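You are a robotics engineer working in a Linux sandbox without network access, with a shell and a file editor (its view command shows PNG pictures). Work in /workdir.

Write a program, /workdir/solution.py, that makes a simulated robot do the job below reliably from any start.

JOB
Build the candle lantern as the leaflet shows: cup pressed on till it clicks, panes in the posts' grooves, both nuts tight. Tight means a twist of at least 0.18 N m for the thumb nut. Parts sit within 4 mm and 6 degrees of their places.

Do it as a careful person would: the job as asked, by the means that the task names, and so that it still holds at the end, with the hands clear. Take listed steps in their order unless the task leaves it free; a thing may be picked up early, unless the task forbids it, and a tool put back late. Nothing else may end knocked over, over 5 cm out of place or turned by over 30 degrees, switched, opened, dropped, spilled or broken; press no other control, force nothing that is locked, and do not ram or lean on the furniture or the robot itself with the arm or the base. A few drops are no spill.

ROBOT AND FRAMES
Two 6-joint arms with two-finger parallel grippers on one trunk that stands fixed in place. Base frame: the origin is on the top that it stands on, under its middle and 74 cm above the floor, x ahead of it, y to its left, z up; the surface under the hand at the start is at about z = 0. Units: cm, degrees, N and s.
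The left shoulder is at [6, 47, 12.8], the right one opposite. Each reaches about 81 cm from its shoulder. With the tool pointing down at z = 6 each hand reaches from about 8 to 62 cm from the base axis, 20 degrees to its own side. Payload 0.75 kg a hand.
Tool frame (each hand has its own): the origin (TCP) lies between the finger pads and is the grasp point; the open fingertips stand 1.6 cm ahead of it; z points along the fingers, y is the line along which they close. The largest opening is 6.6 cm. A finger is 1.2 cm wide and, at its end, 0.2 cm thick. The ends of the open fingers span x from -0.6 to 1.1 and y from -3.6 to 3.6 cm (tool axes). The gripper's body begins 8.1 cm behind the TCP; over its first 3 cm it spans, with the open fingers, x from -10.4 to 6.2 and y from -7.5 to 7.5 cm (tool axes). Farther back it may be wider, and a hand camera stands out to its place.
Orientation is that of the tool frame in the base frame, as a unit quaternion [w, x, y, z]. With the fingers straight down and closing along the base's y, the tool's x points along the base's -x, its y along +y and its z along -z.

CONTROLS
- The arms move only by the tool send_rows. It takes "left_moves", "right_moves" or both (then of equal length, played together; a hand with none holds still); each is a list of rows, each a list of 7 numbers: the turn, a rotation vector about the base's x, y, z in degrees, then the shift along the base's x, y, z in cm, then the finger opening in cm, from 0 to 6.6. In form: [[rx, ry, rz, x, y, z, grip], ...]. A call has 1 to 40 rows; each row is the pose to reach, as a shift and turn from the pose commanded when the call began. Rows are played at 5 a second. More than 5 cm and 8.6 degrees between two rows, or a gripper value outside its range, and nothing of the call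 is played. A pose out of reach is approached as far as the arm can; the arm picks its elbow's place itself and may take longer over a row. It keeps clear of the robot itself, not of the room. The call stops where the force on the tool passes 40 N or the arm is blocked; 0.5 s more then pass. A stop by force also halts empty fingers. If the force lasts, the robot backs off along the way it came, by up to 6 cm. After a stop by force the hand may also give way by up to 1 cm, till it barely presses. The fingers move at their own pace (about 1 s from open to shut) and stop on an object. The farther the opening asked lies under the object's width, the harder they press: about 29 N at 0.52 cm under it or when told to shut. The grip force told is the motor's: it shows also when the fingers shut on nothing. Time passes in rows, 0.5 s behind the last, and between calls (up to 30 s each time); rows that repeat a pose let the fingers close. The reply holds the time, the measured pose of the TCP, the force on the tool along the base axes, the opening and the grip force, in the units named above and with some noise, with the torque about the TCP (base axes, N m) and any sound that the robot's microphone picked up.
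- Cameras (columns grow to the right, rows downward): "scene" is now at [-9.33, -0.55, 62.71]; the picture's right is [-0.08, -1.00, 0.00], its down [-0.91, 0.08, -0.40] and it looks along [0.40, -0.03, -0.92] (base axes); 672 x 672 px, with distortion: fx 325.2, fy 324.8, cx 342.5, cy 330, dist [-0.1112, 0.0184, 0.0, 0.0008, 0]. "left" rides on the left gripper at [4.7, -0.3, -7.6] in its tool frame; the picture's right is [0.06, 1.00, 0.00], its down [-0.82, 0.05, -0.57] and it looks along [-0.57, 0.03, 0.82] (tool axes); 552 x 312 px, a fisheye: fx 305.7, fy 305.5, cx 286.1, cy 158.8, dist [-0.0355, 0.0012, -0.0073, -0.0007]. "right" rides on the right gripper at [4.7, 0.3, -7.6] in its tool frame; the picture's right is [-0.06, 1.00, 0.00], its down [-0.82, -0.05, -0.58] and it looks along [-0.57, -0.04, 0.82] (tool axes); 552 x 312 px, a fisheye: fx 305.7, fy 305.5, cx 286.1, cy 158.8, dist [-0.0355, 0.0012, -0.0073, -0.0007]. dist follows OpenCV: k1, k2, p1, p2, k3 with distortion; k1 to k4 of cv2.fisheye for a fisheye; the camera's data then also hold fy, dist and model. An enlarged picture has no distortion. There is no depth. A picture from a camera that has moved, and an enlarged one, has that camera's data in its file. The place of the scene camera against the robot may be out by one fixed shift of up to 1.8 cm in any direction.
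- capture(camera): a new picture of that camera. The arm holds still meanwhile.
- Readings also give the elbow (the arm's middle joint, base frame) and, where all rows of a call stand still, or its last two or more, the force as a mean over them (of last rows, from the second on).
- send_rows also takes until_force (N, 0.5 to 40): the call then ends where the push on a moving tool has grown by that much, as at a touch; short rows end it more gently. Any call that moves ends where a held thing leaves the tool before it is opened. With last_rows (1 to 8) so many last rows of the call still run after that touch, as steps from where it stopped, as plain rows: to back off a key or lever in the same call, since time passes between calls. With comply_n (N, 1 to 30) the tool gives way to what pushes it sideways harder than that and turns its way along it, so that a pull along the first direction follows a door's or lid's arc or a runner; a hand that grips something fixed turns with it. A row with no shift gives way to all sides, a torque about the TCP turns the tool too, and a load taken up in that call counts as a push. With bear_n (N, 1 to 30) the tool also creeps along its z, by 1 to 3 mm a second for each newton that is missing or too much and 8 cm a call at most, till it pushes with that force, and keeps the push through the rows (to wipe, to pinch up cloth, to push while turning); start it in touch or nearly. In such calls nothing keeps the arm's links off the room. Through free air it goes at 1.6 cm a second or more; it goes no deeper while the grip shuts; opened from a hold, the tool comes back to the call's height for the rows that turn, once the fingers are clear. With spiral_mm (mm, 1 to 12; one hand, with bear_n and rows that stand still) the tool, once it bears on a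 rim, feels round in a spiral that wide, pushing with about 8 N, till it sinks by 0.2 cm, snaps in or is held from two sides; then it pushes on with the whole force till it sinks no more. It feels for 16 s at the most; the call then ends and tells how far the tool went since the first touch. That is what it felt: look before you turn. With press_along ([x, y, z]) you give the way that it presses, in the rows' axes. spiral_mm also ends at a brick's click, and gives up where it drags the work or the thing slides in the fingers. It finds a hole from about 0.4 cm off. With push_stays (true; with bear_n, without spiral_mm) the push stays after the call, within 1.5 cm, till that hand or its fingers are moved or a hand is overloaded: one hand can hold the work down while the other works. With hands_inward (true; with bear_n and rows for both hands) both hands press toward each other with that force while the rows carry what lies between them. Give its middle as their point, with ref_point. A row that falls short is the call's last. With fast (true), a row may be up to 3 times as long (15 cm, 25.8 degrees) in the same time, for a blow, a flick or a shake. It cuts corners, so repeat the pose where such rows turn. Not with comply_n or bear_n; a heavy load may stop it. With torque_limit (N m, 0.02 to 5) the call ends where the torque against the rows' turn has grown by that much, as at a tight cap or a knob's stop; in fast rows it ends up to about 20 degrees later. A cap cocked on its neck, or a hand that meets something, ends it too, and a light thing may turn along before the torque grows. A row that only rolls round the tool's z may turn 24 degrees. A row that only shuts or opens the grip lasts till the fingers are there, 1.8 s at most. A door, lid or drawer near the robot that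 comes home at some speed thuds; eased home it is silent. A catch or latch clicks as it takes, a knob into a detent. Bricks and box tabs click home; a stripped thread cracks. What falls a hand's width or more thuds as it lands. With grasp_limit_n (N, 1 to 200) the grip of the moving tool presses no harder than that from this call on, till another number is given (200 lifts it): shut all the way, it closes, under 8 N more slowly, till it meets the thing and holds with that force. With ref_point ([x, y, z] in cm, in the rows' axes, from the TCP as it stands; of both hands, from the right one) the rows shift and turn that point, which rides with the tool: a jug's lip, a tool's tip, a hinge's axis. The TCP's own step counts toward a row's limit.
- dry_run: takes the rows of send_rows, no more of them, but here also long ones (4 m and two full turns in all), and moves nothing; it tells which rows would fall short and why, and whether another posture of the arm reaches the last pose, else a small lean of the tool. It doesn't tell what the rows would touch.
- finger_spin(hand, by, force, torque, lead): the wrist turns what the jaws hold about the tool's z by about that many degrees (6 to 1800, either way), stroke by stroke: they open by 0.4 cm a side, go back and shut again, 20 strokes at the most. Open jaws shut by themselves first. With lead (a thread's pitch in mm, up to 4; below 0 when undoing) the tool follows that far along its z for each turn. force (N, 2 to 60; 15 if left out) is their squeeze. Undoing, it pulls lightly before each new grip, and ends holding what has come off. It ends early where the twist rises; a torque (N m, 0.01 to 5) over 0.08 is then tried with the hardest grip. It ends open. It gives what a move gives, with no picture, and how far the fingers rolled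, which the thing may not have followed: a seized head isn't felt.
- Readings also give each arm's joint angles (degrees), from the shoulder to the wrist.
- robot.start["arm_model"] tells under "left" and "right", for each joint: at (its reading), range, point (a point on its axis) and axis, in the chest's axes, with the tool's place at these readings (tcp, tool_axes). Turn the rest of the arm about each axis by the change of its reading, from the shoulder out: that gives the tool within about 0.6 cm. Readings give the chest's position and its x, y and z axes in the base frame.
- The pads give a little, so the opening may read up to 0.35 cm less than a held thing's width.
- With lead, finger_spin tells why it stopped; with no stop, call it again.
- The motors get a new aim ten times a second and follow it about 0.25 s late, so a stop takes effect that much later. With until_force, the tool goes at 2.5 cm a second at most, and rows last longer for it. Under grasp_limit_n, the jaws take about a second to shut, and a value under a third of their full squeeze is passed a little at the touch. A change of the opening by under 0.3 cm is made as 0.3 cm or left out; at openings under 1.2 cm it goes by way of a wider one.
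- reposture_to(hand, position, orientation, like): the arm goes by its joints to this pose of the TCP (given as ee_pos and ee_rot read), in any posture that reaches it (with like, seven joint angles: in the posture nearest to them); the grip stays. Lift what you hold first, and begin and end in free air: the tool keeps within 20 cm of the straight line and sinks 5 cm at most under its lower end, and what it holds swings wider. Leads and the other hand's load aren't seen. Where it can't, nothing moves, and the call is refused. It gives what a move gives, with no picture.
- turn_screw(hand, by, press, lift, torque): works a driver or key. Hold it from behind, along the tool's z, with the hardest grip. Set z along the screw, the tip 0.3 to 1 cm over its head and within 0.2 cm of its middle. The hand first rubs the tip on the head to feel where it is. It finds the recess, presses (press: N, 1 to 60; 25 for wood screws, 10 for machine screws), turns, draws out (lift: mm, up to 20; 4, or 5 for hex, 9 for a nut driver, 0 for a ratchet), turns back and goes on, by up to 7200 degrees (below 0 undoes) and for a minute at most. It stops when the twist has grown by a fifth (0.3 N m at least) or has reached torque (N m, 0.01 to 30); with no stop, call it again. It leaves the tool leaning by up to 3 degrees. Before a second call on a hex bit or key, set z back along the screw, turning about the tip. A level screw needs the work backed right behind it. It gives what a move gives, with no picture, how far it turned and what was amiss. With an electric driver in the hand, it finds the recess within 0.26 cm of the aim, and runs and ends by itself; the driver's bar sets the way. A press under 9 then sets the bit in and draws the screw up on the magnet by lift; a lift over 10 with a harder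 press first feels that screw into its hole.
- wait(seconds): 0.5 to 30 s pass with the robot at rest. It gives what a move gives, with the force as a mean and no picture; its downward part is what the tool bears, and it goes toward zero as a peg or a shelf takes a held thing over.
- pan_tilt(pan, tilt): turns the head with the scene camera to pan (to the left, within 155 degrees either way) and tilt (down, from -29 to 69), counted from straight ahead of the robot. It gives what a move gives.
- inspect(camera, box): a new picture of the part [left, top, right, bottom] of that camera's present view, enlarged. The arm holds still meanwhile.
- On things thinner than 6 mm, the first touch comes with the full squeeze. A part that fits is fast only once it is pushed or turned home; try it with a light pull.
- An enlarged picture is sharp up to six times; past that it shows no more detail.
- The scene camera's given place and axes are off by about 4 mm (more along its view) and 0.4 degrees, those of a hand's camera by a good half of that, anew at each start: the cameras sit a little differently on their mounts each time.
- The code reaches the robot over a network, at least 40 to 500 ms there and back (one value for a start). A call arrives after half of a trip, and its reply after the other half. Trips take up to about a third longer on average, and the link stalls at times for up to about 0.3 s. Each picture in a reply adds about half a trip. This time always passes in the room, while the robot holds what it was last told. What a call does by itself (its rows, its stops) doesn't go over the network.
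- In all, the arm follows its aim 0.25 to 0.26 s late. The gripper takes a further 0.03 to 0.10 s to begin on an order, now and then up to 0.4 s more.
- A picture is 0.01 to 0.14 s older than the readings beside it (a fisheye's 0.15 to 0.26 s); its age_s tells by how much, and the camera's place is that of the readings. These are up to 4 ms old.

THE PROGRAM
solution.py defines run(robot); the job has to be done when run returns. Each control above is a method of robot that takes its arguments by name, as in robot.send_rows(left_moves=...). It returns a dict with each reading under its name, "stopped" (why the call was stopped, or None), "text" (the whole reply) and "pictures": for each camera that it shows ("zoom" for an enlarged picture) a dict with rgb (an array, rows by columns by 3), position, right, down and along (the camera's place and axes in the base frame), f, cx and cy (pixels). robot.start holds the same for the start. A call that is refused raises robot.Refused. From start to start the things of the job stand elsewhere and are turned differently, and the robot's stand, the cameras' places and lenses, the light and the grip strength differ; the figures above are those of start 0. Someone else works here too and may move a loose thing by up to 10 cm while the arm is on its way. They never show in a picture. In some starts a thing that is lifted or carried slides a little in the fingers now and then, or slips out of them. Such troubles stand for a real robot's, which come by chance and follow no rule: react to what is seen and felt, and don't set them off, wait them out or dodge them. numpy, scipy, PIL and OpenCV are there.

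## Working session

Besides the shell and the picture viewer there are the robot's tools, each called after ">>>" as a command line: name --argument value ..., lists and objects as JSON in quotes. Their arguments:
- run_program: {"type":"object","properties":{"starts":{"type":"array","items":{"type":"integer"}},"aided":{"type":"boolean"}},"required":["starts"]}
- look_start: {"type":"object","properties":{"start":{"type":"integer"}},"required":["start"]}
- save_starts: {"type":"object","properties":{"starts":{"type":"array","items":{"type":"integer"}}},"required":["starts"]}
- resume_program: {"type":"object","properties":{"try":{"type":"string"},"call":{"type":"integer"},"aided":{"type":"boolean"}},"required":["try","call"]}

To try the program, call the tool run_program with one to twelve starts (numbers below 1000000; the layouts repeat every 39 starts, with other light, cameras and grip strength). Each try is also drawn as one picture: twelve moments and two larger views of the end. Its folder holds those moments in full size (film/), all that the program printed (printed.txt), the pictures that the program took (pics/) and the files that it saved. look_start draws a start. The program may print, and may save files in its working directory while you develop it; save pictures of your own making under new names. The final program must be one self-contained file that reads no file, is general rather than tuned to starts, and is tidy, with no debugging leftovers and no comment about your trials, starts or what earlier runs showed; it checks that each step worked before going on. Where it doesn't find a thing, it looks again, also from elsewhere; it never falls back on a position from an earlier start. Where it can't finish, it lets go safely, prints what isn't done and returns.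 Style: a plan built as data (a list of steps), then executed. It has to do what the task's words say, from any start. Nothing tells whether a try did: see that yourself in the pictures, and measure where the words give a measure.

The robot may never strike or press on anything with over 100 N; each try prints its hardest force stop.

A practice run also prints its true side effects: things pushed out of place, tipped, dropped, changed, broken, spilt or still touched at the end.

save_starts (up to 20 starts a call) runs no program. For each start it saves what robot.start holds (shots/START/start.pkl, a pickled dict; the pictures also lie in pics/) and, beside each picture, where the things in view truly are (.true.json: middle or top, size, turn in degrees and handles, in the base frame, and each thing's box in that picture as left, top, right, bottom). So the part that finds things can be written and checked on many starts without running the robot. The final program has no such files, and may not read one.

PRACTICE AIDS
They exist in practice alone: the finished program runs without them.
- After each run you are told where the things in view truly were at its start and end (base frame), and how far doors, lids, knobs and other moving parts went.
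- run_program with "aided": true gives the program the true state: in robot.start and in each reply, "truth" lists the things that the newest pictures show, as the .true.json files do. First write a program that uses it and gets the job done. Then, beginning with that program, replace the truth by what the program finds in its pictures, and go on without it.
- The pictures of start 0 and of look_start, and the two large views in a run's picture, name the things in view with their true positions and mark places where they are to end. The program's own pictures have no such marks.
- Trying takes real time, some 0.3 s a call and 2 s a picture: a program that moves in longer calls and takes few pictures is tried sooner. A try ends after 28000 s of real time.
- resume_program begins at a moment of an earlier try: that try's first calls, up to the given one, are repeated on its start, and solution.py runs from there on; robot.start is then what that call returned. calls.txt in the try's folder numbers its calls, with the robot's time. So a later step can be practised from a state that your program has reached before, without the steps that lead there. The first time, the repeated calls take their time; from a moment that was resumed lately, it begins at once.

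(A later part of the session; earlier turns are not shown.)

```bash
cd /workdir; sed -n 108,335p src/d_view.py
```

```text
    def hidden(self, points, bodies):
        hidden = np.zeros(len(points), bool)
        for body in map(self.frozen.get, bodies, bodies):
            back = inv(body.pose)
            hidden |= body.shape.hides(apply(back, points), apply(back, self.camera.place))
        return hidden

    def samples(self, body, screens, spacing=5.0):
        """Points along the body's visible edges: place and direction (its own frame) and weight."""
        edges, frame = body.shape.edges, body.pose
        eye = apply(inv(frame), self.camera.place)
        facing = [np.sum(unit(eye - edges[:, :3]) * edges[:, k:k + 3], 1) for k in (6, 9)]
        edges = edges[np.where(edges[:, 12] > 0, facing[0] * facing[1] < 0, np.maximum(*facing) > 0.03)]
        span = length(self.project(apply(frame, edges[:, :3])) - self.project(apply(frame, edges[:, 3:6])))
        counts = np.clip(np.rint(span / spacing), 1, 40).astype(int)
        index = np.repeat(np.arange(len(edges)), counts)
        share = (np.arange(len(index)) - np.repeat(np.cumsum(counts) - counts, counts) + 1.0) / (counts[index] + 1)
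        along = (edges[:, 3:6] - edges[:, :3])[index]
        points = edges[index, :3] + along * share[:, None]
        weights = edges[index, 13] * np.minimum(span / counts / spacing, 1.0)[index]
        keep = self.shows(apply(frame, points), {body, *screens})
        return points[keep], unit(along[keep]), weights[keep]

    def normals(self, points, directions):
        """Pixels of edge points, and the direction across the edge there."""
        pixels = self.project(points)
        along = unit(self.project(points + 0.02 * directions) - pixels)
        return pixels, np.stack([-along[..., 1], along[..., 0]], -1)

    def profiles(self, pixels, normals, reach):
        """Strength of edges that run the right way, sampled across each edge point."""
        steps = np.arange(-reach, reach + 1, dtype=np.float32)
        along = np.c_[normals[:, 1], -normals[:, 0]]
        total = [0, 0]
        for side in (-1.5, 0, 1.5):
            grid = ((pixels + side * along)[:, None] + steps[None, :, None] * normals[:, None]).astype(np.float32)
            total = [t + cv2.remap(s, grid, None, cv2.INTER_LINEAR) / 3 for t, s in zip(total, self.slopes)]
        across, lengthwise = [length(total[0] * n[:, None, :1] + total[1] * n[:, None, 1:]) for n in (normals, along)]
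        return np.sqrt(np.maximum(across**2 - lengthwise**2, 0))

    def edge_maps(self, blur):
        """For eight directions, how near each pixel is to an edge of that direction (0 to 1)."""
        if blur not in self._maps:
            maps = []
            for angle in np.arange(8) * np.pi / 8:
                c, s = float(np.cos(angle)), float(np.sin(angle))
                across = (c * self.slopes[0] + s * self.slopes[1])**2
                lengthwise = (c * self.slopes[1] - s * self.slopes[0])**2
                strength = np.sqrt(np.maximum(across.sum(2) - 3 * lengthwise.sum(2), 0))
                strength = strength**2 / (strength**2 + EDGE_LEVEL**2)
                wide = cv2.dilate(strength, np.ones((2 * (blur // 2) + 1,) * 2, np.uint8))
                maps.append(np.pad(cv2.GaussianBlur(wide, (0, 0), 0.3 + blur / 2), 1))
            self._maps[blur] = np.array(maps)
        return self._maps[blur]

    def edge_scores(self, pixels, normals, blur):
        bins = np.rint(np.arctan2(normals[..., 1], normals[..., 0]) * 8 / np.pi).astype(int) % 8
        cells = (np.rint(pixels) + 1).clip(0, self.lens.size + 1).astype(int)
        return self.edge_maps(blur)[bins, cells[..., 1], cells[..., 0]]


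EDGE_LEVEL = 4.0


# ---------------------------------------------------------------- fitting shapes to pictures

class Loose:
    """A body whose pose a fit may change, with how far (cm, degrees) about its pivot it is likely to be out."""

    def __init__(self, body, shift=0.0, turn=0.0, pivot=(0, 0, 0), axes=np.eye(3), doubt=None):
        self.body, self.pivot = body, pose(pivot)
        spread = np.r_[np.ones(3) * shift, np.ones(3) * turn].clip(1e-4)
        self.root = np.kron(np.eye(2), axes) * spread if doubt is None else np.linalg.cholesky(doubt)
        self.first = body.local.copy()

    def frame(self):
        return self.body.pose @ self.pivot

    def step(self, amount):
        self.body.pose = moved(self.frame(), self.root @ amount) @ inv(self.pivot)

    def strain(self):
        """How far it has gone, in units of the likely error."""
        first = self.first if self.body.parent is None else self.body.parent.pose @ self.first
        return np.linalg.solve(self.root, offset(self.frame(), first @ self.pivot))

    def undo(self):
        self.body.local = self.first.copy()


class Trace:
    """The edge points of one body in one view."""

    def __init__(self, view, body, screens, spacing=5.0):
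        self.view, self.body = view, body
        self.points, self.directions, self.weights = view.samples(body, screens, spacing)

    def locate(self):
        frame = self.body.pose
        self.world = apply(frame, self.points)
        self.pixels, self.normals = self.view.normals(self.world, self.directions @ frame[:3, :3].T)

    def flow(self, loose):
        """Pixel motion of each point for each unit of each loose body's error."""
        eye = inv(self.view.camera.pose)
        local = apply(eye, self.world)
        jacobian = np.stack([self.view.lens.project(local + 0.01 * axis) - self.pixels for axis in eye[:3, :3].T], -1)
        blocks = []
        for item in loose:
            sign = int(self.body.rides_on(item.body)) - int(self.view.camera.rides_on(item.body))
            lever = np.radians(np.cross((self.world - item.frame()[:3, 3])[:, None], jacobian))
            blocks.append(sign * 100 * np.concatenate([jacobian, lever], 2) @ item.root)
        return np.concatenate(blocks, 2)

    def match(self, reach, width):
        """For each point: the distance to the likeliest edge across it, and how clear that edge is."""
        strength = self.view.profiles(self.pixels, self.normals, reach + 1)
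        left, mid, right = strength[:, :-2], strength[:, 1:-1], strength[:, 2:]
        vertex = 0.5 * (left - right) / np.minimum(left - 2 * mid + right, -1e-6)
        places = np.arange(-reach, reach + 1) + vertex.clip(-1, 1)
        clear = ((mid >= left) & (mid > right)) * mid**2 / (mid**2 + EDGE_LEVEL**2)
        best = np.argmax(clear * mid**0.3 * np.exp(-0.5 * (places / width)**2), 1)
        rows = np.arange(len(best))
        return places[rows, best], clear[rows, best]


class Fit:
    """Moves loose bodies until their shapes' edges lie on the pictures' edges."""

    def __init__(self, views, bodies, loose, screens=()):
        self.views, self.bodies, self.loose = views, bodies, loose
        self.screens = [*bodies, *screens]
        self.support, self.seen, self.doubt = {}, {}, None

    def traces(self, spacing=5.0):
        traces = [Trace(view, body, self.screens, spacing) for view in self.views for body in self.bodies]
        return [trace for trace in traces if len(trace.points) > 2]

    def state(self):
        return [item.body.local.copy() for item in self.loose]

    def restore(self, state):
        for item, local in zip(self.loose, state):
            item.body.local = local.copy()

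    def step(self, amount):
        for k, item in enumerate(self.loose):
            item.step(amount[6 * k:6 * k + 6])

    def refine(self, widths=(4, 3, 2, 1.5, 1, 1), traces=None):
        traces = self.traces() if traces is None else traces
        size = 6 * len(self.loose)
        for width in widths:
            normal, pull = np.eye(size), -np.concatenate([item.strain() for item in self.loose])
            self.support = dict.fromkeys(self.bodies, 0.0)
            self.seen = dict.fromkeys(self.bodies, 1e-6)
            for trace in traces:
                trace.locate()
                miss, clear = trace.match(int(2 * width + 1), width)
                rows = np.einsum("ni,nij->nj", trace.normals, trace.flow(self.loose))
                weight = trace.weights * clear / (1 + (miss / (0.8 * width))**2)**2 / (1.2 * width)**2
                normal += rows.T @ (rows * weight[:, None])
                pull += rows.T @ (miss * weight)
                self.support[trace.body] += np.sum(trace.weights * clear * np.exp(-0.5 * miss**2))
                self.seen[trace.body] += trace.weights.sum()
            self.doubt = np.linalg.inv(normal)
            self.step(self.doubt @ pull)
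        return self

    def quality(self, *bodies):
        """The share of these bodies' expected edges (or of all) that the pictures bear out."""
        bodies = bodies or self.bodies
        return sum(self.support[body] for body in bodies) / sum(self.seen[body] for body in bodies)

    def search(self, tries=3000, keep=5):
        """Try many poses within the likely error, refine the best few, and stay with the best."""
        traces = self.traces(7.0)
        if not traces:
            return self.refine(traces=traces)
        for trace in traces:
            trace.locate()
        start, size = self.state(), 6 * len(self.loose)
        flows = [trace.flow(self.loose) for trace in traces]
        picks = [np.linspace(0, len(t.points) - 1, min(len(t.points), 120)).astype(int) for t in traces]
        total = sum(trace.weights.sum() for trace in traces)

        def score(amounts, blur):
            result = -0.003 * np.sum(amounts**2, 1)
            for trace, flow, pick in zip(traces, flows, picks):
                pixels = trace.pixels[pick] + (amounts @ flow[pick].reshape(-1, size).T).reshape(len(amounts), -1, 2)
                hits = trace.view.edge_scores(pixels, trace.normals[pick], blur) @ trace.weights[pick]
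                result = result + hits * len(trace.points) / len(pick) / total
            return result

        stacked = np.concatenate([flow.reshape(-1, size) for flow in flows])
        power, ways = np.linalg.eigh(2 * stacked.T @ stacked / len(stacked))
        sway = np.sqrt(power.clip(1e-9))
        random = np.random.default_rng(0)
        amounts = np.vstack([np.zeros(size), 1.2 * random.standard_normal((tries, size))])
        blur = int(np.clip(sway.max() / 5, 2, 8))
        scores = score(amounts, blur)
        seeds = []
        for index in np.argsort(-scores):
            if all(length((amounts[index] - seed) @ ways * sway) > 1.5 * blur for seed in seeds):
                seeds.append(amounts[index])
                if len(seeds) == 3 * keep:
                    break
        seeds = np.array(seeds)
        for stride, blur in ((blur, blur), (blur / 2, blur), (2.5, 2), (1.5, 2), (1.0, 2)):
            jumps = random.standard_normal((len(seeds), 60, size)) * np.minimum(0.5, 0.6 * stride / sway) @ ways.T
            jumps[:, 0] = 0
            trials = seeds[:, None] + jumps
            scores = score(trials.reshape(-1, size), blur).reshape(len(seeds), -1)
            seeds = trials[np.arange(len(seeds)), scores.argmax(1)]
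        results = []
        for seed in seeds[np.argsort(-scores.max(1))[:keep]]:
            self.restore(start)
            self.step(seed)
            self.refine((3, 2, 1.5, 1), traces)
            strain = np.concatenate([item.strain() for item in self.loose])
            results.append((self.quality() - 0.003 * strain @ strain, self.state()))
        self.restore(max(results, key=lambda result: result[0])[1])
        return self.refine((2, 1.5, 1, 1))
```

```bash
cd /workdir; L=runs/063_start141/log.txt; sed -n '/===== put the strap on/,/===== set nut 1/p' $L | cut -c1-260; echo;  L=runs/063_start142/log.txt; sed -n '/===== put the top frame/,/===== set nut 1/p' $L | grep -v " still " | cut -c1-250; grep "FINISH\|DONE pane" $L | cut -c1-420
```

```text
[663 1186s] ===== put the strap on  cpu 95 rss 216 20:38
[663 1186s] WAY strap right 1.1
[665 1193s] look r OK strap 0.84/64 | hand [ 0.   -0.   -0.02  0.04  0.04  0.  ] | strap [ 0.05  0.02  0.   -0.   -0.   -0.16] 0.1s
[667 1196s] look r OK strap 0.96/59 | hand [ 0.01  0.   -0.01  0.01  0.02 -0.  ] | strap [-0.02 -0.01  0.   -0.   -0.    0.02] 0.1s
[676 1212s] INHAND strap sunk -0.19 [ 0.05 -0.07 -0.11  0.12  1.33  0.66] 0.63
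[679 1218s] look r OK strap 0.70/323 base 0.83/133 frame 0.88/360 hood 0.90/386 | hand [ 0.   -0.04  0.02  0.06  0.06  0.02] | strap [ 0.05  0.03 -0.02 -0.04  0.24 -0.08] | base [ 0.    0.   -0.    0.    0.   -0.01] 1.1s
[683 1223s] look r OK strap 0.71/312 base 0.89/130 frame 0.89/315 hood 0.90/380 | hand [-0.01  0.01 -0.01 -0.01  0.01 -0.03] | strap [ 0.02  0.01 -0.02 -0.07  0.07 -0.01] | base [ 0.  0. -0.  0. -0.  0.] 1.2s
[688 1234s] entry 2.1999999999999993 -0.07489453713246874 [-0.32  0.08  1.68  0.02  0.02  0.03]
[697 1248s] seated -0.4199945836914395 [ 0.41 -0.06 -0.42  0.41 -0.3  -0.63]
[701 1252s] look r OK strap 0.62/348 base 0.81/166 frame 0.88/338 hood 0.88/361 | hand [-0.01  0.03 -0.01 -0.04 -0.04  0.02] | strap [-0.05 -0.    0.04 -0.11  0.08 -0.08] | base [ 0.01  0.   -0.   -0.    0.    0.03] 0.9s
[701 1252s] DONE strap [-0.01 -0.08 -0.04  2.77  2.6   0.29]
[701 1252s] ===== set nut 1 on its rod  cpu 102 rss 216 20:41

[527 935s] ===== put the top frame on  cpu 83 rss 221 20:32
[527 935s] WAY top frame left 1.0
[530 948s] look l OK frame 0.94/200 | hand [ 0.   -0.   -0.06 -0.05  0.02  0.  ] | frame [ 0.01  0.04  0.    0.   -0.   -0.  ] 0.1s
[532 951s] look l OK frame 0.94/215 | hand [-0.    0.   -0.   -0.02  0.05 -0.  ] | frame [ 0.   -0.    0.    0.   -0.    0.02] 0.1s
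[537 961s] STOPPED stopped in row 7 (left hand): the held thing left the tool; the commanded pose is now the measured one
[537 961s] EXTRA ['stopped in row 7 (left hand): the held thing left the tool; the commanded pose is now the measured one'] ["left joints allow a turn about the tool's z of", 'stopped in row 7 (left hand)']
[537 961s] PRINT put the top frame on: a move was cut short
[541 969s] frame 0 0.93 0.95 [ 6.65 20.82] -43.0
[541 969s] WAY top frame left 1.0
[543 976s] look l OK frame 0.94/195 | hand [ 0.   -0.   -0.01 -0.03 -0.    0.  ] | frame [ 0.05  0.05  0.    0.    0.   -0.02] 0.1s
[545 978s] look l OK frame 0.94/214 | hand [0.   0.   0.01 0.03 0.03 0.01] | frame [-0.01 -0.01 -0.   -0.   -0.   -0.07] 0.2s
[553 993s] INHAND frame sunk -0.12 [ 0.05  0.01 -0.03  0.15 -0.07  0.02] 0.74
[556 996s] look l OK frame 0.76/249 base 0.78/131 cup 0.40/27 candle 0.47/17 | hand [ 0.05  0.   -0.09  0.09  0.11  0.02] | frame [-0.01 -0.   -0.02 -0.08 -0.1  -0.04] | base [-0.   -0.01  0.    0.    0.    0.01] 0.8s
[560 1000s] look l OK frame 0.77/273 base 0.78/129 cup 0.36/21 candle 0.46/20 | hand [ 0.01 -0.   -0.03 -0.04  0.05 -0.02] | frame [ 0.    0.   -0.01 -0.12 -0.05 -0.02] | base [-0.  0.  0.  0.  0.  0.] 0.9s
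[567 1014s] entry 3.8000000000000007 0.06259597985754439 [-0.06  0.12  3.41 -0.35  0.24 -0.11]
[571 1017s] look l OK frame 0.74/286 base 0.75/130 cup 0.37/25 candle 0.57/26 | hand [ 0.02 -0.02 -0.   -0.08  0.   -0.01] | frame [-0.    0.   -0.    0.06 -0.2   0.05] | base [-0.01  0.01  0.    0.    0.   -0.01] 0.9s
[580 1038s] entry 1.5 -0.06308436945799656 [-0.01  0.05  0.99  0.09  0.27 -0.09]
[584 1045s] seated 0.4679199710457308 [ 0.04 -0.    0.47 -0.09  0.3  -0.08]
[588 1048s] look l OK frame 0.77/353 base 0.74/150 cup 0.65/32 candle 0.52/44 | hand [ 0.01  0.01  0.03 -0.   -0.01 -0.01] | frame [ 0.01  0.01  0.02 -0.11 -0.07 -0.02] | base [-0.01 -0.   -0.   -0.   -0.    0.04] 0.8s
[588 1048s] DONE top frame [ 0.04 -0.07 -0.09 -0.39 -0.07 -0.06]
[588 1048s] ===== put the hood in  cpu 90 rss 221 20:35
[588 1048s] WAY hood right 1.3
[591 1063s] look r OK hood 0.84/164 | hand [ 0.01 -0.   -0.04  0.05  0.06 -0.  ] | hood [-0.    0.08  0.   -0.   -0.   -0.09] 0.2s
[593 1065s] look r OK hood 0.85/198 | hand [-0.   -0.   -0.02 -0.02  0.04 -0.  ] | hood [ 0.02  0.    0.    0.   -0.   -0.  ] 0.2s
[601 1080s] INHAND hood sunk -0.12 [ 0.03 -0.03 -0.06  0.12 -0.13  0.05] 0.84
[604 1083s] look r OK hood 0.80/384 base 0.83/141 frame 0.84/313 cup 0.82/3 | hand [ 0.03 -0.03 -0.01 -0.11 -0.01  0.04] | hood [ 0.01  0.02 -0.04  0.07 -0.15 -0.02] | base [-0.   -0.    0.    0.    0.   -0.03] 1.0s
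[607 1087s] look r OK hood 0.79/380 base 0.82/142 frame 0.86/311 cup 0.81/3 | hand [ 0.   -0.02 -0.   -0.04 -0.04  0.03] | hood [-0.   -0.    0.01 -0.04  0.03 -0.01] | base [-0.    0.    0.    0.    0.    0.01] 1.0s
[609 1092s] entry 0.8 0.08005532757503886 [-0.06 -0.01  0.43 -0.48 -0.13  0.29]
[613 1098s] seated -0.005301971138602091 [ 0.    0.07 -0.01  0.18 -0.2  -0.14]
[617 1103s] look r OK hood 0.85/460 base 0.82/142 frame 0.86/355 cup 0.82/2 | hand [-0.01  0.03 -0.    0.07 -0.03 -0.01] | hood [-0.04 -0.01  0.02 -0.18  0.09 -0.02] | base [0.   0.   0.   0.   0.   0.01] 1.0s
[617 1103s] DONE hood [-0.04  0.04  0.01  0.   -0.11 -0.13]
[617 1103s] ===== put the strap on  cpu 95 rss 221 20:36
[617 1103s] WAY strap right 1.1
[619 1110s] look r OK strap 0.92/56 | hand [ 0. -0.  0. -0.  0.  0.] | strap [-0.05  0.12 -0.    0.   -0.   -0.07] 0.1s
[622 1114s] look r OK strap 0.97/59 | hand [-0.   -0.    0.    0.02 -0.   -0.  ] | strap [ 0.01  0.01 -0.   -0.    0.    0.01] 0.1s
[630 1129s] INHAND strap sunk -0.15 [-0.08  0.04 -0.12 -0.62  1.07  0.6 ] 0.67
[633 1132s] look r OK strap 0.65/299 base 0.82/133 frame 0.86/323 hood 0.81/392 | hand [ 0.02 -0.02 -0.01  0.04  0.02 -0.02] | strap [ 0.02  0.01 -0.02 -0.06  0.02 -0.02] | base [-0.   -0.    0.    0.    0.   -0.01] 1.1s
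[637 1137s] look r OK strap 0.65/278 base 0.85/121 frame 0.86/303 hood 0.83/369 | hand [-0.01  0.   -0.   -0.    0.03 -0.02] | strap [ 0.01  0.01 -0.   -0.02 -0.05  0.01] | base [-0. -0.  0.  0. -0. -0.] 1.1s
[640 1144s] entry 2.1999999999999993 0.011956709135276355 [-0.04 -0.02  1.76 -0.06 -0.04 -0.1 ]
[647 1155s] seated 0.06263779947897918 [ 0.11  0.1   0.06  0.48 -0.19 -0.13]
[651 1159s] look r OK strap 0.69/333 base 0.79/150 frame 0.86/310 hood 0.81/335 | hand [ 0.01  0.02  0.03  0.09 -0.04  0.02] | strap [-0.17 -0.21 -0.    0.23  0.95  0.62] | base [-0.  0.  0. -0.  0. -0.] 1.1s
[651 1159s] DONE strap [-0.06 -0.12  0.06  0.71  0.76  0.49]
[651 1159s] ===== set nut 1 on its rod  cpu 100 rss 221 20:37
[364 665s] DONE pane 4 [ 0.21  0.26  0.08  1.   -1.09 -0.25]
[416 753s] DONE pane 1 [-0.01  0.09  0.16  0.49 -0.43  0.04]
[473 846s] DONE pane 3 [ 0.08 -0.04  0.13 -0.52 -0.59 -0.14]
[527 935s] DONE pane 2 [-0.09  0.05  0.11  0.4   0.56 -0.32]
[950 1816s] FINISH [('base', np.float64(0.81), 142), ('frame', np.float64(0.89), 287), ('hood', np.float64(0.05), 233), ('strap', np.float64(0.59), 263), ('cup', 0.0, 0), ('candle', 0.0, 0), ('nut', np.float64(0.86), 71), ('nut', np.float64(0.86), 63), ('post', np.float64(0.71), 78), ('post', np.float64(0.64), 50), ('post', 0.0, 0), ('post', 0.0, 0), ('pane', 0.0, 0), ('pane', np.float64(0.68), 27), ('pane', 0.0, 0),
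[956 1824s] FINISH [('base', np.float64(0.82), 142), ('frame', np.float64(0.89), 287), ('hood', np.float64(0.05), 234), ('strap', np.float64(0.6), 258), ('cup', 0.0, 0), ('candle', 0.0, 0), ('nut', np.float64(0.86), 71), ('nut', np.float64(0.86), 63), ('post', np.float64(0.71), 78), ('post', np.float64(0.65), 50), ('post', 0.0, 0), ('post', 0.0, 0), ('pane', 0.0, 0), ('pane', np.float64(0.68), 27), ('pane', 0.0, 0), 
```

```bash
cd /workdir; cat > tt.py <<'EOF'
import sys,json
run,names,a,b=sys.argv[1],sys.argv[2].split(','),int(sys.argv[3]),int(sys.argv[4]); last=None
for l in open('runs/%s/truth.txt'%run):
    n,t=json.loads(l)
    if a<=n<=b:
        s=[(x[0][-6:],x[1],x[2],x[3]) for x in t if any(k in x[0] for k in names)]
        if s!=last and s: print(n,s); last=s
EOF
python3 tt.py 063_start141 strap,frame 675 800; awk '$1>=684 && $1<=699' runs/063_start141/raw.txt | cut -c1-120; sed -n '/===== set nut 1/,/===== set nut 2/p' runs/063_start141/log.txt | grep -v " still \| look " | cut -c1-170 | head -20; echo; python3 tt.py 063_start142 hood 610 950;  sed -n '/===== set nut 1/,/===== check/p' runs/063_start142/log.txt | grep  "=====\|DONE\|WAY\|STOP\|look" | cut -c1-110 | head -40
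```

```text
675 [(' frame', [19.1, -7.1, 16.0], 33.0, 0), ('handle', [19.4, -6.6, 26.7], -148.0, 1)]
678 [(' frame', [19.1, -7.1, 16.0], 33.0, 0), ('handle', [19.2, -6.9, 24.5], -147.0, 2)]
679 [(' frame', [19.1, -7.1, 16.0], 33.0, 0), ('handle', [19.2, -7.0, 24.5], -147.0, 2)]
682 [(' frame', [19.1, -7.1, 16.0], 33.0, 0), ('handle', [19.1, -7.1, 23.1], -147.0, 2)]
700 [(' frame', [19.2, -7.1, 16.0], 33.0, 0), ('handle', [19.3, -7.3, 20.7], -147.0, 4)]
703 [(' frame', [19.1, -7.1, 16.0], 32.0, 0), ('handle', [26.7, -1.7, 14.2], -162.0, 82)]
748 [(' frame', [19.1, -7.1, 16.0], 32.0, 0), ('handle', [26.6, -1.7, 14.2], -163.0, 82)]
749 [(' frame', [19.1, -7.1, 16.0], 32.0, 0), ('handle', [26.6, -1.7, 14.2], -162.0, 82)]
754 [(' frame', [19.1, -7.1, 16.0], 32.0, 0), ('handle', [26.7, -1.7, 14.2], -164.0, 82)]
760 [(' frame', [19.1, -7.1, 16.0], 32.0, 0), ('handle', [26.6, -1.6, 14.2], -166.0, 82)]
767 [(' frame', [19.1, -7.1, 16.0], 32.0, 0), ('handle', [26.6, -1.6, 14.2], -163.0, 83)]
775 [(' frame', [19.1, -7.1, 16.0], 32.0, 0), ('handle', [26.6, -1.6, 14.2], -165.0, 83)]
784 [(' frame', [19.1, -7.1, 16.0], 32.0, 0), ('handle', [26.5, -1.6, 14.2], -164.0, 84)]
684 1227.0 send_rows 4 r [19.49, -6.38, 26.66] 1.51 33.3 [4.0, 16.0, 5.6] [-0.2, -0.01, -0.06] 0.0 1798835983
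685 1228.6 send_rows 4 r [19.49, -6.32, 26.43] 1.51 32.5 [3.2, 13.9, 5.0] [-0.32, 0.04, -0.03] 0.0 1798835987
686 1230.2 send_rows 4 r [19.45, -6.39, 26.37] 1.51 32.8 [4.1, 13.9, 6.1] [-0.15, -0.06, -0.02] 0.0 1798835992
687 1231.9 send_rows 4 r [19.38, -6.37, 26.31] 1.51 33.3 [0.1, 1.0, 6.1] [0.08, -0.1, 0.02] 0.0 1798836000
688 1233.5 send_rows 4 r [19.13, -6.28, 26.05] 1.51 32.3 [-4.2, -10.4, -2.3] [0.23, -0.26, -0.01] 0.0 1798836008
689 1235.1 send_rows 4 r [19.09, -6.37, 25.99] 1.51 32.7 [-0.5, 9.2, 10.3] [-0.19, -0.12, -0.16] 0.0 1798836014
690 1236.8 send_rows 4 r [18.53, -6.09, 25.44] 1.48 33.1 [-3.6, 3.1, 17.6] [-0.37, 0.15, -0.07] 0.0 1798836020
691 1238.4 send_rows 4 r [18.65, -6.15, 25.14] 1.43 32.9 [-6.7, -3.0, 15.7] [-0.04, 0.19, -0.11] 0.0 1798836025
692 1240.0 send_rows 4 r [18.65, -6.16, 25.13] 1.43 33.4 [-10.1, -10.7, 9.8] [0.31, -0.03, -0.14] 0.0 1798836029
693 1241.6 send_rows 4 r [18.65, -6.15, 25.12] 1.43 32.9 [-8.2, -10.0, 13.1] [0.13, 0.27, -0.05] 0.0 1798836034
694 1243.3 send_rows 4 r [19.62, -6.2, 24.01] 1.43 32.9 [-1.8, -3.3, 5.6] [0.27, 0.28, -0.03] 0.0 1798836039
695 1244.9 send_rows 4 r [19.78, -6.44, 23.97] 1.4 32.7 [2.2, 12.1, 9.5] [-0.25, 0.18, -0.1] 0.0 1798836044
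696 1246.5 send_rows 4 r [19.79, -6.46, 23.97] 1.4 33.4 [-2.2, 3.6, 5.4] [0.26, 0.03, -0.17] 0.0 1798836050
697 1248.1 send_rows 4 r [19.83, -6.5, 23.96] 1.4 33.1 [0.2, 10.9, 13.4] [-0.31, 0.19, -0.25] 0.0 1798836055
698 1249.7 send_rows 4 r [20.6, -6.89, 23.75] 3.82 0.1 [-1.7, -3.2, 0.4] [0.16, 0.05, 0.06] 3.8 1798836058
699 1252.0 send_rows 7 r [21.2, -7.25, 24.89] 3.82 0.1 [-3.3, -12.1, -7.3] [0.24, 0.01, 0.03] 3.8 1798836065
[701 1252s] ===== set nut 1 on its rod  cpu 102 rss 216 20:41
[701 1252s] WAY nut 2 right 2.6
[720 1287s] INHAND nut sunk -0.11 [-0.03 -0.04 -0.23  0.05  0.2  -0.  ] 0.72
[730 1303s] entry 1.9199999999999993 0.8598536017571128 [ 0.04 -0.04  2.33  0.5  -0.53  0.1 ]
[736 1311s] entry 1.9199999999999993 0.8804609433400898 [-0.    0.1   2.35  0.76 -0.2  -0.12]
[743 1321s] entry 1.9199999999999993 0.8692368230532388 [-0.03  0.17  2.34  0.51 -0.1   0.28]
[752 1335s] entry 1.9199999999999993 0.8584173357940443 [-0.07  0.21  2.33  0.87 -0.19  0.18]
[758 1344s] entry 1.9199999999999993 0.8367375984435057 [ 0.19  0.06  2.31  0.55 -0.17  0.12]
[765 1354s] entry 1.9199999999999993 0.7503381470016386 [-0.23  0.07  2.22  0.57 -0.18  0.25]
[772 1364s] entry 1.9199999999999993 0.7637040615423807 [ 0.06  0.29  2.23  0.54 -0.09 -0.08]
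[780 1376s] entry 1.9199999999999993 0.764007545319199 [-0.   -0.1   2.23  0.73 -0.19  0.08]
[781 1378s] PRINT set nut 1 on its rod: the nut does not go in
[787 1385s] INHAND nut sunk -0.12 [-0.05 -0.01 -0.01  0.08 -2.05 -0.01] 0.8
[797 1402s] entry 1.9199999999999993 0.8055207060273872 [ 0.06  0.06  2.28  0.46 -0.59  0.1 ]
[805 1414s] entry 1.9199999999999993 0.8010180623129166 [-0.01 -0.1   2.27  0.39 -0.38  0.28]
[812 1424s] entry 1.9199999999999993 0.7652582610104339 [-0.06  0.05  2.24  0.43 -0.41 -0.02]
[819 1434s] entry 1.9199999999999993 0.764476816394545 [ 0.01 -0.1   2.23  0.77 -0.41 -0.02]
[826 1444s] entry 1.9199999999999993 0.7855461368199599 [ 0.04  0.1   2.26  0.5  -0.25  0.02]
[834 1456s] entry 1.9199999999999993 0.7941341628328793 [ 0.03 -0.19  2.26  0.6  -0.4  -0.11]
[843 1470s] entry 1.9199999999999993 0.7246386046126183 [ 0.07  0.09  2.19  0.58 -0.34 -0.2 ]

616 [('r hood', [16.0, -5.9, 18.8], -135.0, 0)]
735 [('r hood', [16.0, -6.0, 18.8], -135.0, 0)]
759 [('r hood', [16.0, -5.9, 18.8], -135.0, 0)]
767 [('r hood', [16.0, -6.0, 18.8], -135.0, 0)]
781 [('r hood', [16.0, -5.9, 18.8], -136.0, 0)]
803 [('r hood', [15.9, -5.9, 18.8], -136.0, 0)]
809 [('r hood', [16.0, -5.9, 18.8], -136.0, 0)]
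831 [('r hood', [15.9, -4.2, 19.6], -157.0, 0)]
869 [('r hood', [15.9, -4.1, 19.6], -157.0, 0)]
889 [('r hood', [16.0, -4.1, 19.6], -157.0, 0)]
902 [('r hood', [16.1, -3.8, 19.6], -158.0, 0)]
[651 1159s] ===== set nut 1 on its rod  cpu 100 rss 221 20:37
[651 1159s] WAY nut 1 right 1.8
[653 1166s] look r OK nut 0.90/60 | hand [ 0.    0.    0.01 -0.   -0.   -0.  ] | nut [ 0.02  0.02 -0.    0.   
[656 1171s] look r OK nut 0.85/77 | hand [ 0.   -0.    0.02  0.    0.   -0.  ] | nut [ 0.  0. -0. -0. -0. -0.]
[667 1186s] look r OK nut 0.82/93 base 0.79/143 frame 0.87/347 hood 0.82/247 | hand [ 0.   -0.03 -0.04 -0.05 -
[671 1192s] look r OK nut 0.85/91 base 0.81/134 frame 0.88/343 hood 0.81/247 | hand [-0.    0.01 -0.   -0.02 -
[687 1217s] look r OK nut 0.83/101 base 0.81/131 frame 0.88/344 hood 0.80/247 | hand [ 0.    0.03  0.    0.04 
[687 1217s] DONE nut 1 [ 0.04  0.    0.58  0.05  0.05 -0.02]
[687 1217s] ===== set nut 2 on its rod  cpu 105 rss 221 20:39
[687 1217s] WAY nut 2 right 2.1
[689 1224s] look r OK nut 0.87/58 | hand [-0.   -0.    0.03  0.    0.   -0.  ] | nut [ 0.06  0.03 -0.    0.   
[692 1229s] look r OK nut 0.87/78 | hand [ 0.   -0.    0.01  0.    0.   -0.  ] | nut [-0. -0. -0.  0. -0. -0.]
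[703 1247s] look r OK nut 0.81/70 base 0.79/159 frame 0.84/288 hood 0.80/294 | hand [-0.   -0.02 -0.01  0.    
[706 1251s] look r OK nut 0.82/71 base 0.81/157 frame 0.83/273 hood 0.79/286 | hand [-0.01 -0.01  0.   -0.    
[719 1271s] look r OK nut 0.80/77 base 0.79/160 frame 0.83/305 hood 0.79/335 | hand [ 0.02 -0.01 -0.01  0.01  
[719 1271s] DONE nut 2 [ 0.03  0.    0.57 -0.04 -0.57 -0.16]
[719 1271s] ===== run nut 1 down  cpu 111 rss 221 20:40
[723 1280s] look r OK nut 0.82/126 base 0.84/117 frame 0.86/341 hood 0.80/246 | hand [ 0.02  0.01 -0.02  0.04 
[736 1316s] look r OK nut 0.80/83 base 0.83/117 frame 0.85/321 hood 0.79/256 | hand [ 0.02  0.02  0.02  0.07 -
[748 1350s] look r OK nut 0.82/84 base 0.83/117 frame 0.85/322 hood 0.79/255 | hand [-0.01 -0.02  0.    0.03  
[760 1384s] look r OK nut 0.75/83 base 0.82/128 frame 0.84/320 hood 0.79/257 | hand [ 0.   -0.   -0.01  0.02  
[768 1408s] look r OK nut 0.72/80 base 0.81/129 frame 0.85/312 hood 0.80/257 | hand [ 0.    0.   -0.    0.02  
[768 1408s] ===== run nut 2 down  cpu 118 rss 221 20:44
[775 1422s] look r OK nut 0.86/70 base 0.81/176 frame 0.83/303 hood 0.81/328 | hand [-0.02 -0.02  0.01 -0.08  
[782 1450s] look r OK nut 0.71/109 base 0.77/152 frame 0.87/303 hood 0.80/138 | hand [-0.    0.01 -0.01 -0.05 
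[789 1477s] look r OK nut 0.74/107 base 0.79/153 frame 0.86/309 hood 0.78/132 | hand [-0.02  0.01  0.   -0.02 
[798 1507s] look r OK nut 0.72/107 base 0.75/164 frame 0.85/305 hood 0.78/127 | hand [ 0.01  0.01  0.01 -0.01 
[804 1532s] look r OK nut 0.71/107 base 0.78/164 frame 0.87/302 hood 0.76/126 | hand [-0.01  0.   -0.01 -0.02 
[810 1545s] look r OK nut 0.73/101 base 0.75/164 frame 0.87/302 hood 0.76/124 | hand [ 0.   -0.    0.01 -0.01 
[810 1545s] ===== tighten the nuts  cpu 127 rss 221 20:48
[832 1586s] look r OK nut 0.80/109 base 0.80/142 frame 0.86/354 hood 0.06/245 | hand [ 0.02 -0.01 -0.04 -0.   
[870 1652s] look r OK nut 0.75/77 base 0.79/141 frame 0.84/319 hood 0.07/255 | hand [0.01 0.   0.03 0.07 0.01 
[890 1690s] look r OK nut 0.79/65 base 0.75/195 frame 0.81/300 hood 0.08/320 | hand [-0.04 -0.   -0.01  0.07  
[903 1712s] look r OK nut 0.75/104 base 0.75/169 frame 0.85/300 hood 0.04/126 | hand [-0.01 -0.    0.02 -0.08 
[915 1740s] look l OK nut 0.78/120 base 0.79/146 frame 0.87/325 hood 0.06/248 | hand [ 0.01  0.    0.08 -0.   
[922 1756s] ===== check the lantern  cpu 135 rss 221 20:54
```

```bash
cd /workdir && ls && wc -l src/*.py && cat sol_dev.py && cat build.py && cat edit1.py
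```

```text
__pycache__
build.py
cal5.pkl
cal5left.pkl
cal5right.pkl
dev.py
dry.py
dry_0.txt
dry_1.txt
dry_2.txt
dry_a.txt
dry_b.txt
dryall.sh
e1.py
e2.py
edit1.py
explib.py
final.py
harness.py
head.txt
kin0.py
layouts.json
mont.py
o.jpg
o1.txt
o2.txt
ov.py
parfit.py
pics
plot.py
runs
shots
sol_dev.py
sol_drop.py
solution.py
src
src_bak1
src_bak2
src_bak3
src_bak4
src_bak5
src_bak6
src_old
start0
t1.py
t10.py
t11.py
t12.py
t13.py
t14.py
t15.py
t16.py
t17.py
t18.py
t19.py
t2.py
t20.py
t21.py
t22.py
t23.py
t24.py
t25.py
t26.py
t27.py
t28.py
t29.py
t3.py
t30.py
t31.py
t32.py
t33.py
t4.py
t40.py
t41.py
t42.py
t43.py
t5.py
t6.py
t7.py
t8.py
t9.py
tab.py
tr.py
tt.py
upgrade.py
x1.py
x_pane.py
    87 src/a_geom.py
   155 src/b_shape.py
   218 src/c_parts.py
   331 src/d_view.py
   149 src/e_kin.py
   226 src/f_arm.py
   110 src/g_plan.py
   187 src/h_sight.py
   106 src/i_hunt.py
   184 src/j_job.py
   351 src/k_move.py
   504 src/l_build.py
    66 src/l_fallen.py
   240 src/l_flat.py
    62 src/m_plan.py
  2976 total
import sys; sys.path.insert(0,'/workdir')
def run(robot):
    import harness as H
    H.cv2.setNumThreads(1)
    b=H.main(robot,until='check the lantern')
    nuts=[s for s in H.LAST['seats'].values() if s.swing]
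    if len(nuts)==2 and H.LAST.get('until'):
        for seat in nuts:
            arm,span=b.reach_nut(seat); b.wind_up(arm,seat,0.25); H.log('VERIFY',H.np.array(b.twist(arm,span,0.2)[0]))
        print('finished',H.carry_out(b,H.LAST['plan'][-1],2))
"""concatenate src/*.py into final.py, without dev lines"""
import glob,re,ast,sys
text=''.join(open(f).read() for f in sorted(glob.glob('/workdir/src/*.py')))
lines=[l for l in text.split('\n') if not re.match(r'\s*(log|spy)\(',l)]
head=open('/workdir/head.txt').read()
out=head+'\n'.join(lines)
tree=ast.parse(out)
assert 'log(' not in out and 'spy(' not in out
open('/workdir/final.py','w').write(out)
# unused names, long lines
for fn in ast.walk(tree):
    if isinstance(fn,ast.FunctionDef):
        st={n.id for n in ast.walk(fn) if isinstance(n,ast.Name) and isinstance(n.ctx,ast.Store)}|{a.arg for a in fn.args.args}
        ld={n.id for n in ast.walk(fn) if isinstance(n,ast.Name) and isinstance(n.ctx,ast.Load)}
        un=st-ld-{'_','self','cls'}
        if un: print('unused in',fn.name,un)
words=re.findall(r'\w+',out)
for n in ast.walk(tree):
    if isinstance(n,(ast.FunctionDef,ast.ClassDef)) and words.count(n.name)<2 and n.name not in('__init__','run'): print('never used',n.name)
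for n in tree.body:
    if isinstance(n,ast.Assign):
        for t in ast.walk(n.targets[0]):
            if isinstance(t,ast.Name) and words.count(t.id)<2: print('never used',t.id)
long=[(i+1,len(l)) for i,l in enumerate(out.split('\n')) if len(l)>125]
print(len(out.split('\n')),'lines; long:',long)
import re
def sub(path, old, new, count=1):
    s=open('src/'+path).read()
    assert s.count(old)>=1,(path,old[:60])
    assert count!=1 or s.count(old)==1,(path,old[:60],s.count(old))
    open('src/'+path,'w').write(s.replace(old,new))
def between(path, start, end, new):
    s=open('src/'+path).read()
    assert s.count(start)==1,(path,start,s.count(start))
    a=s.index(start); b=s.index(end,a+len(start)) if end else len(s)
    open('src/'+path,'w').write(s[:a]+new+s[b:])
```

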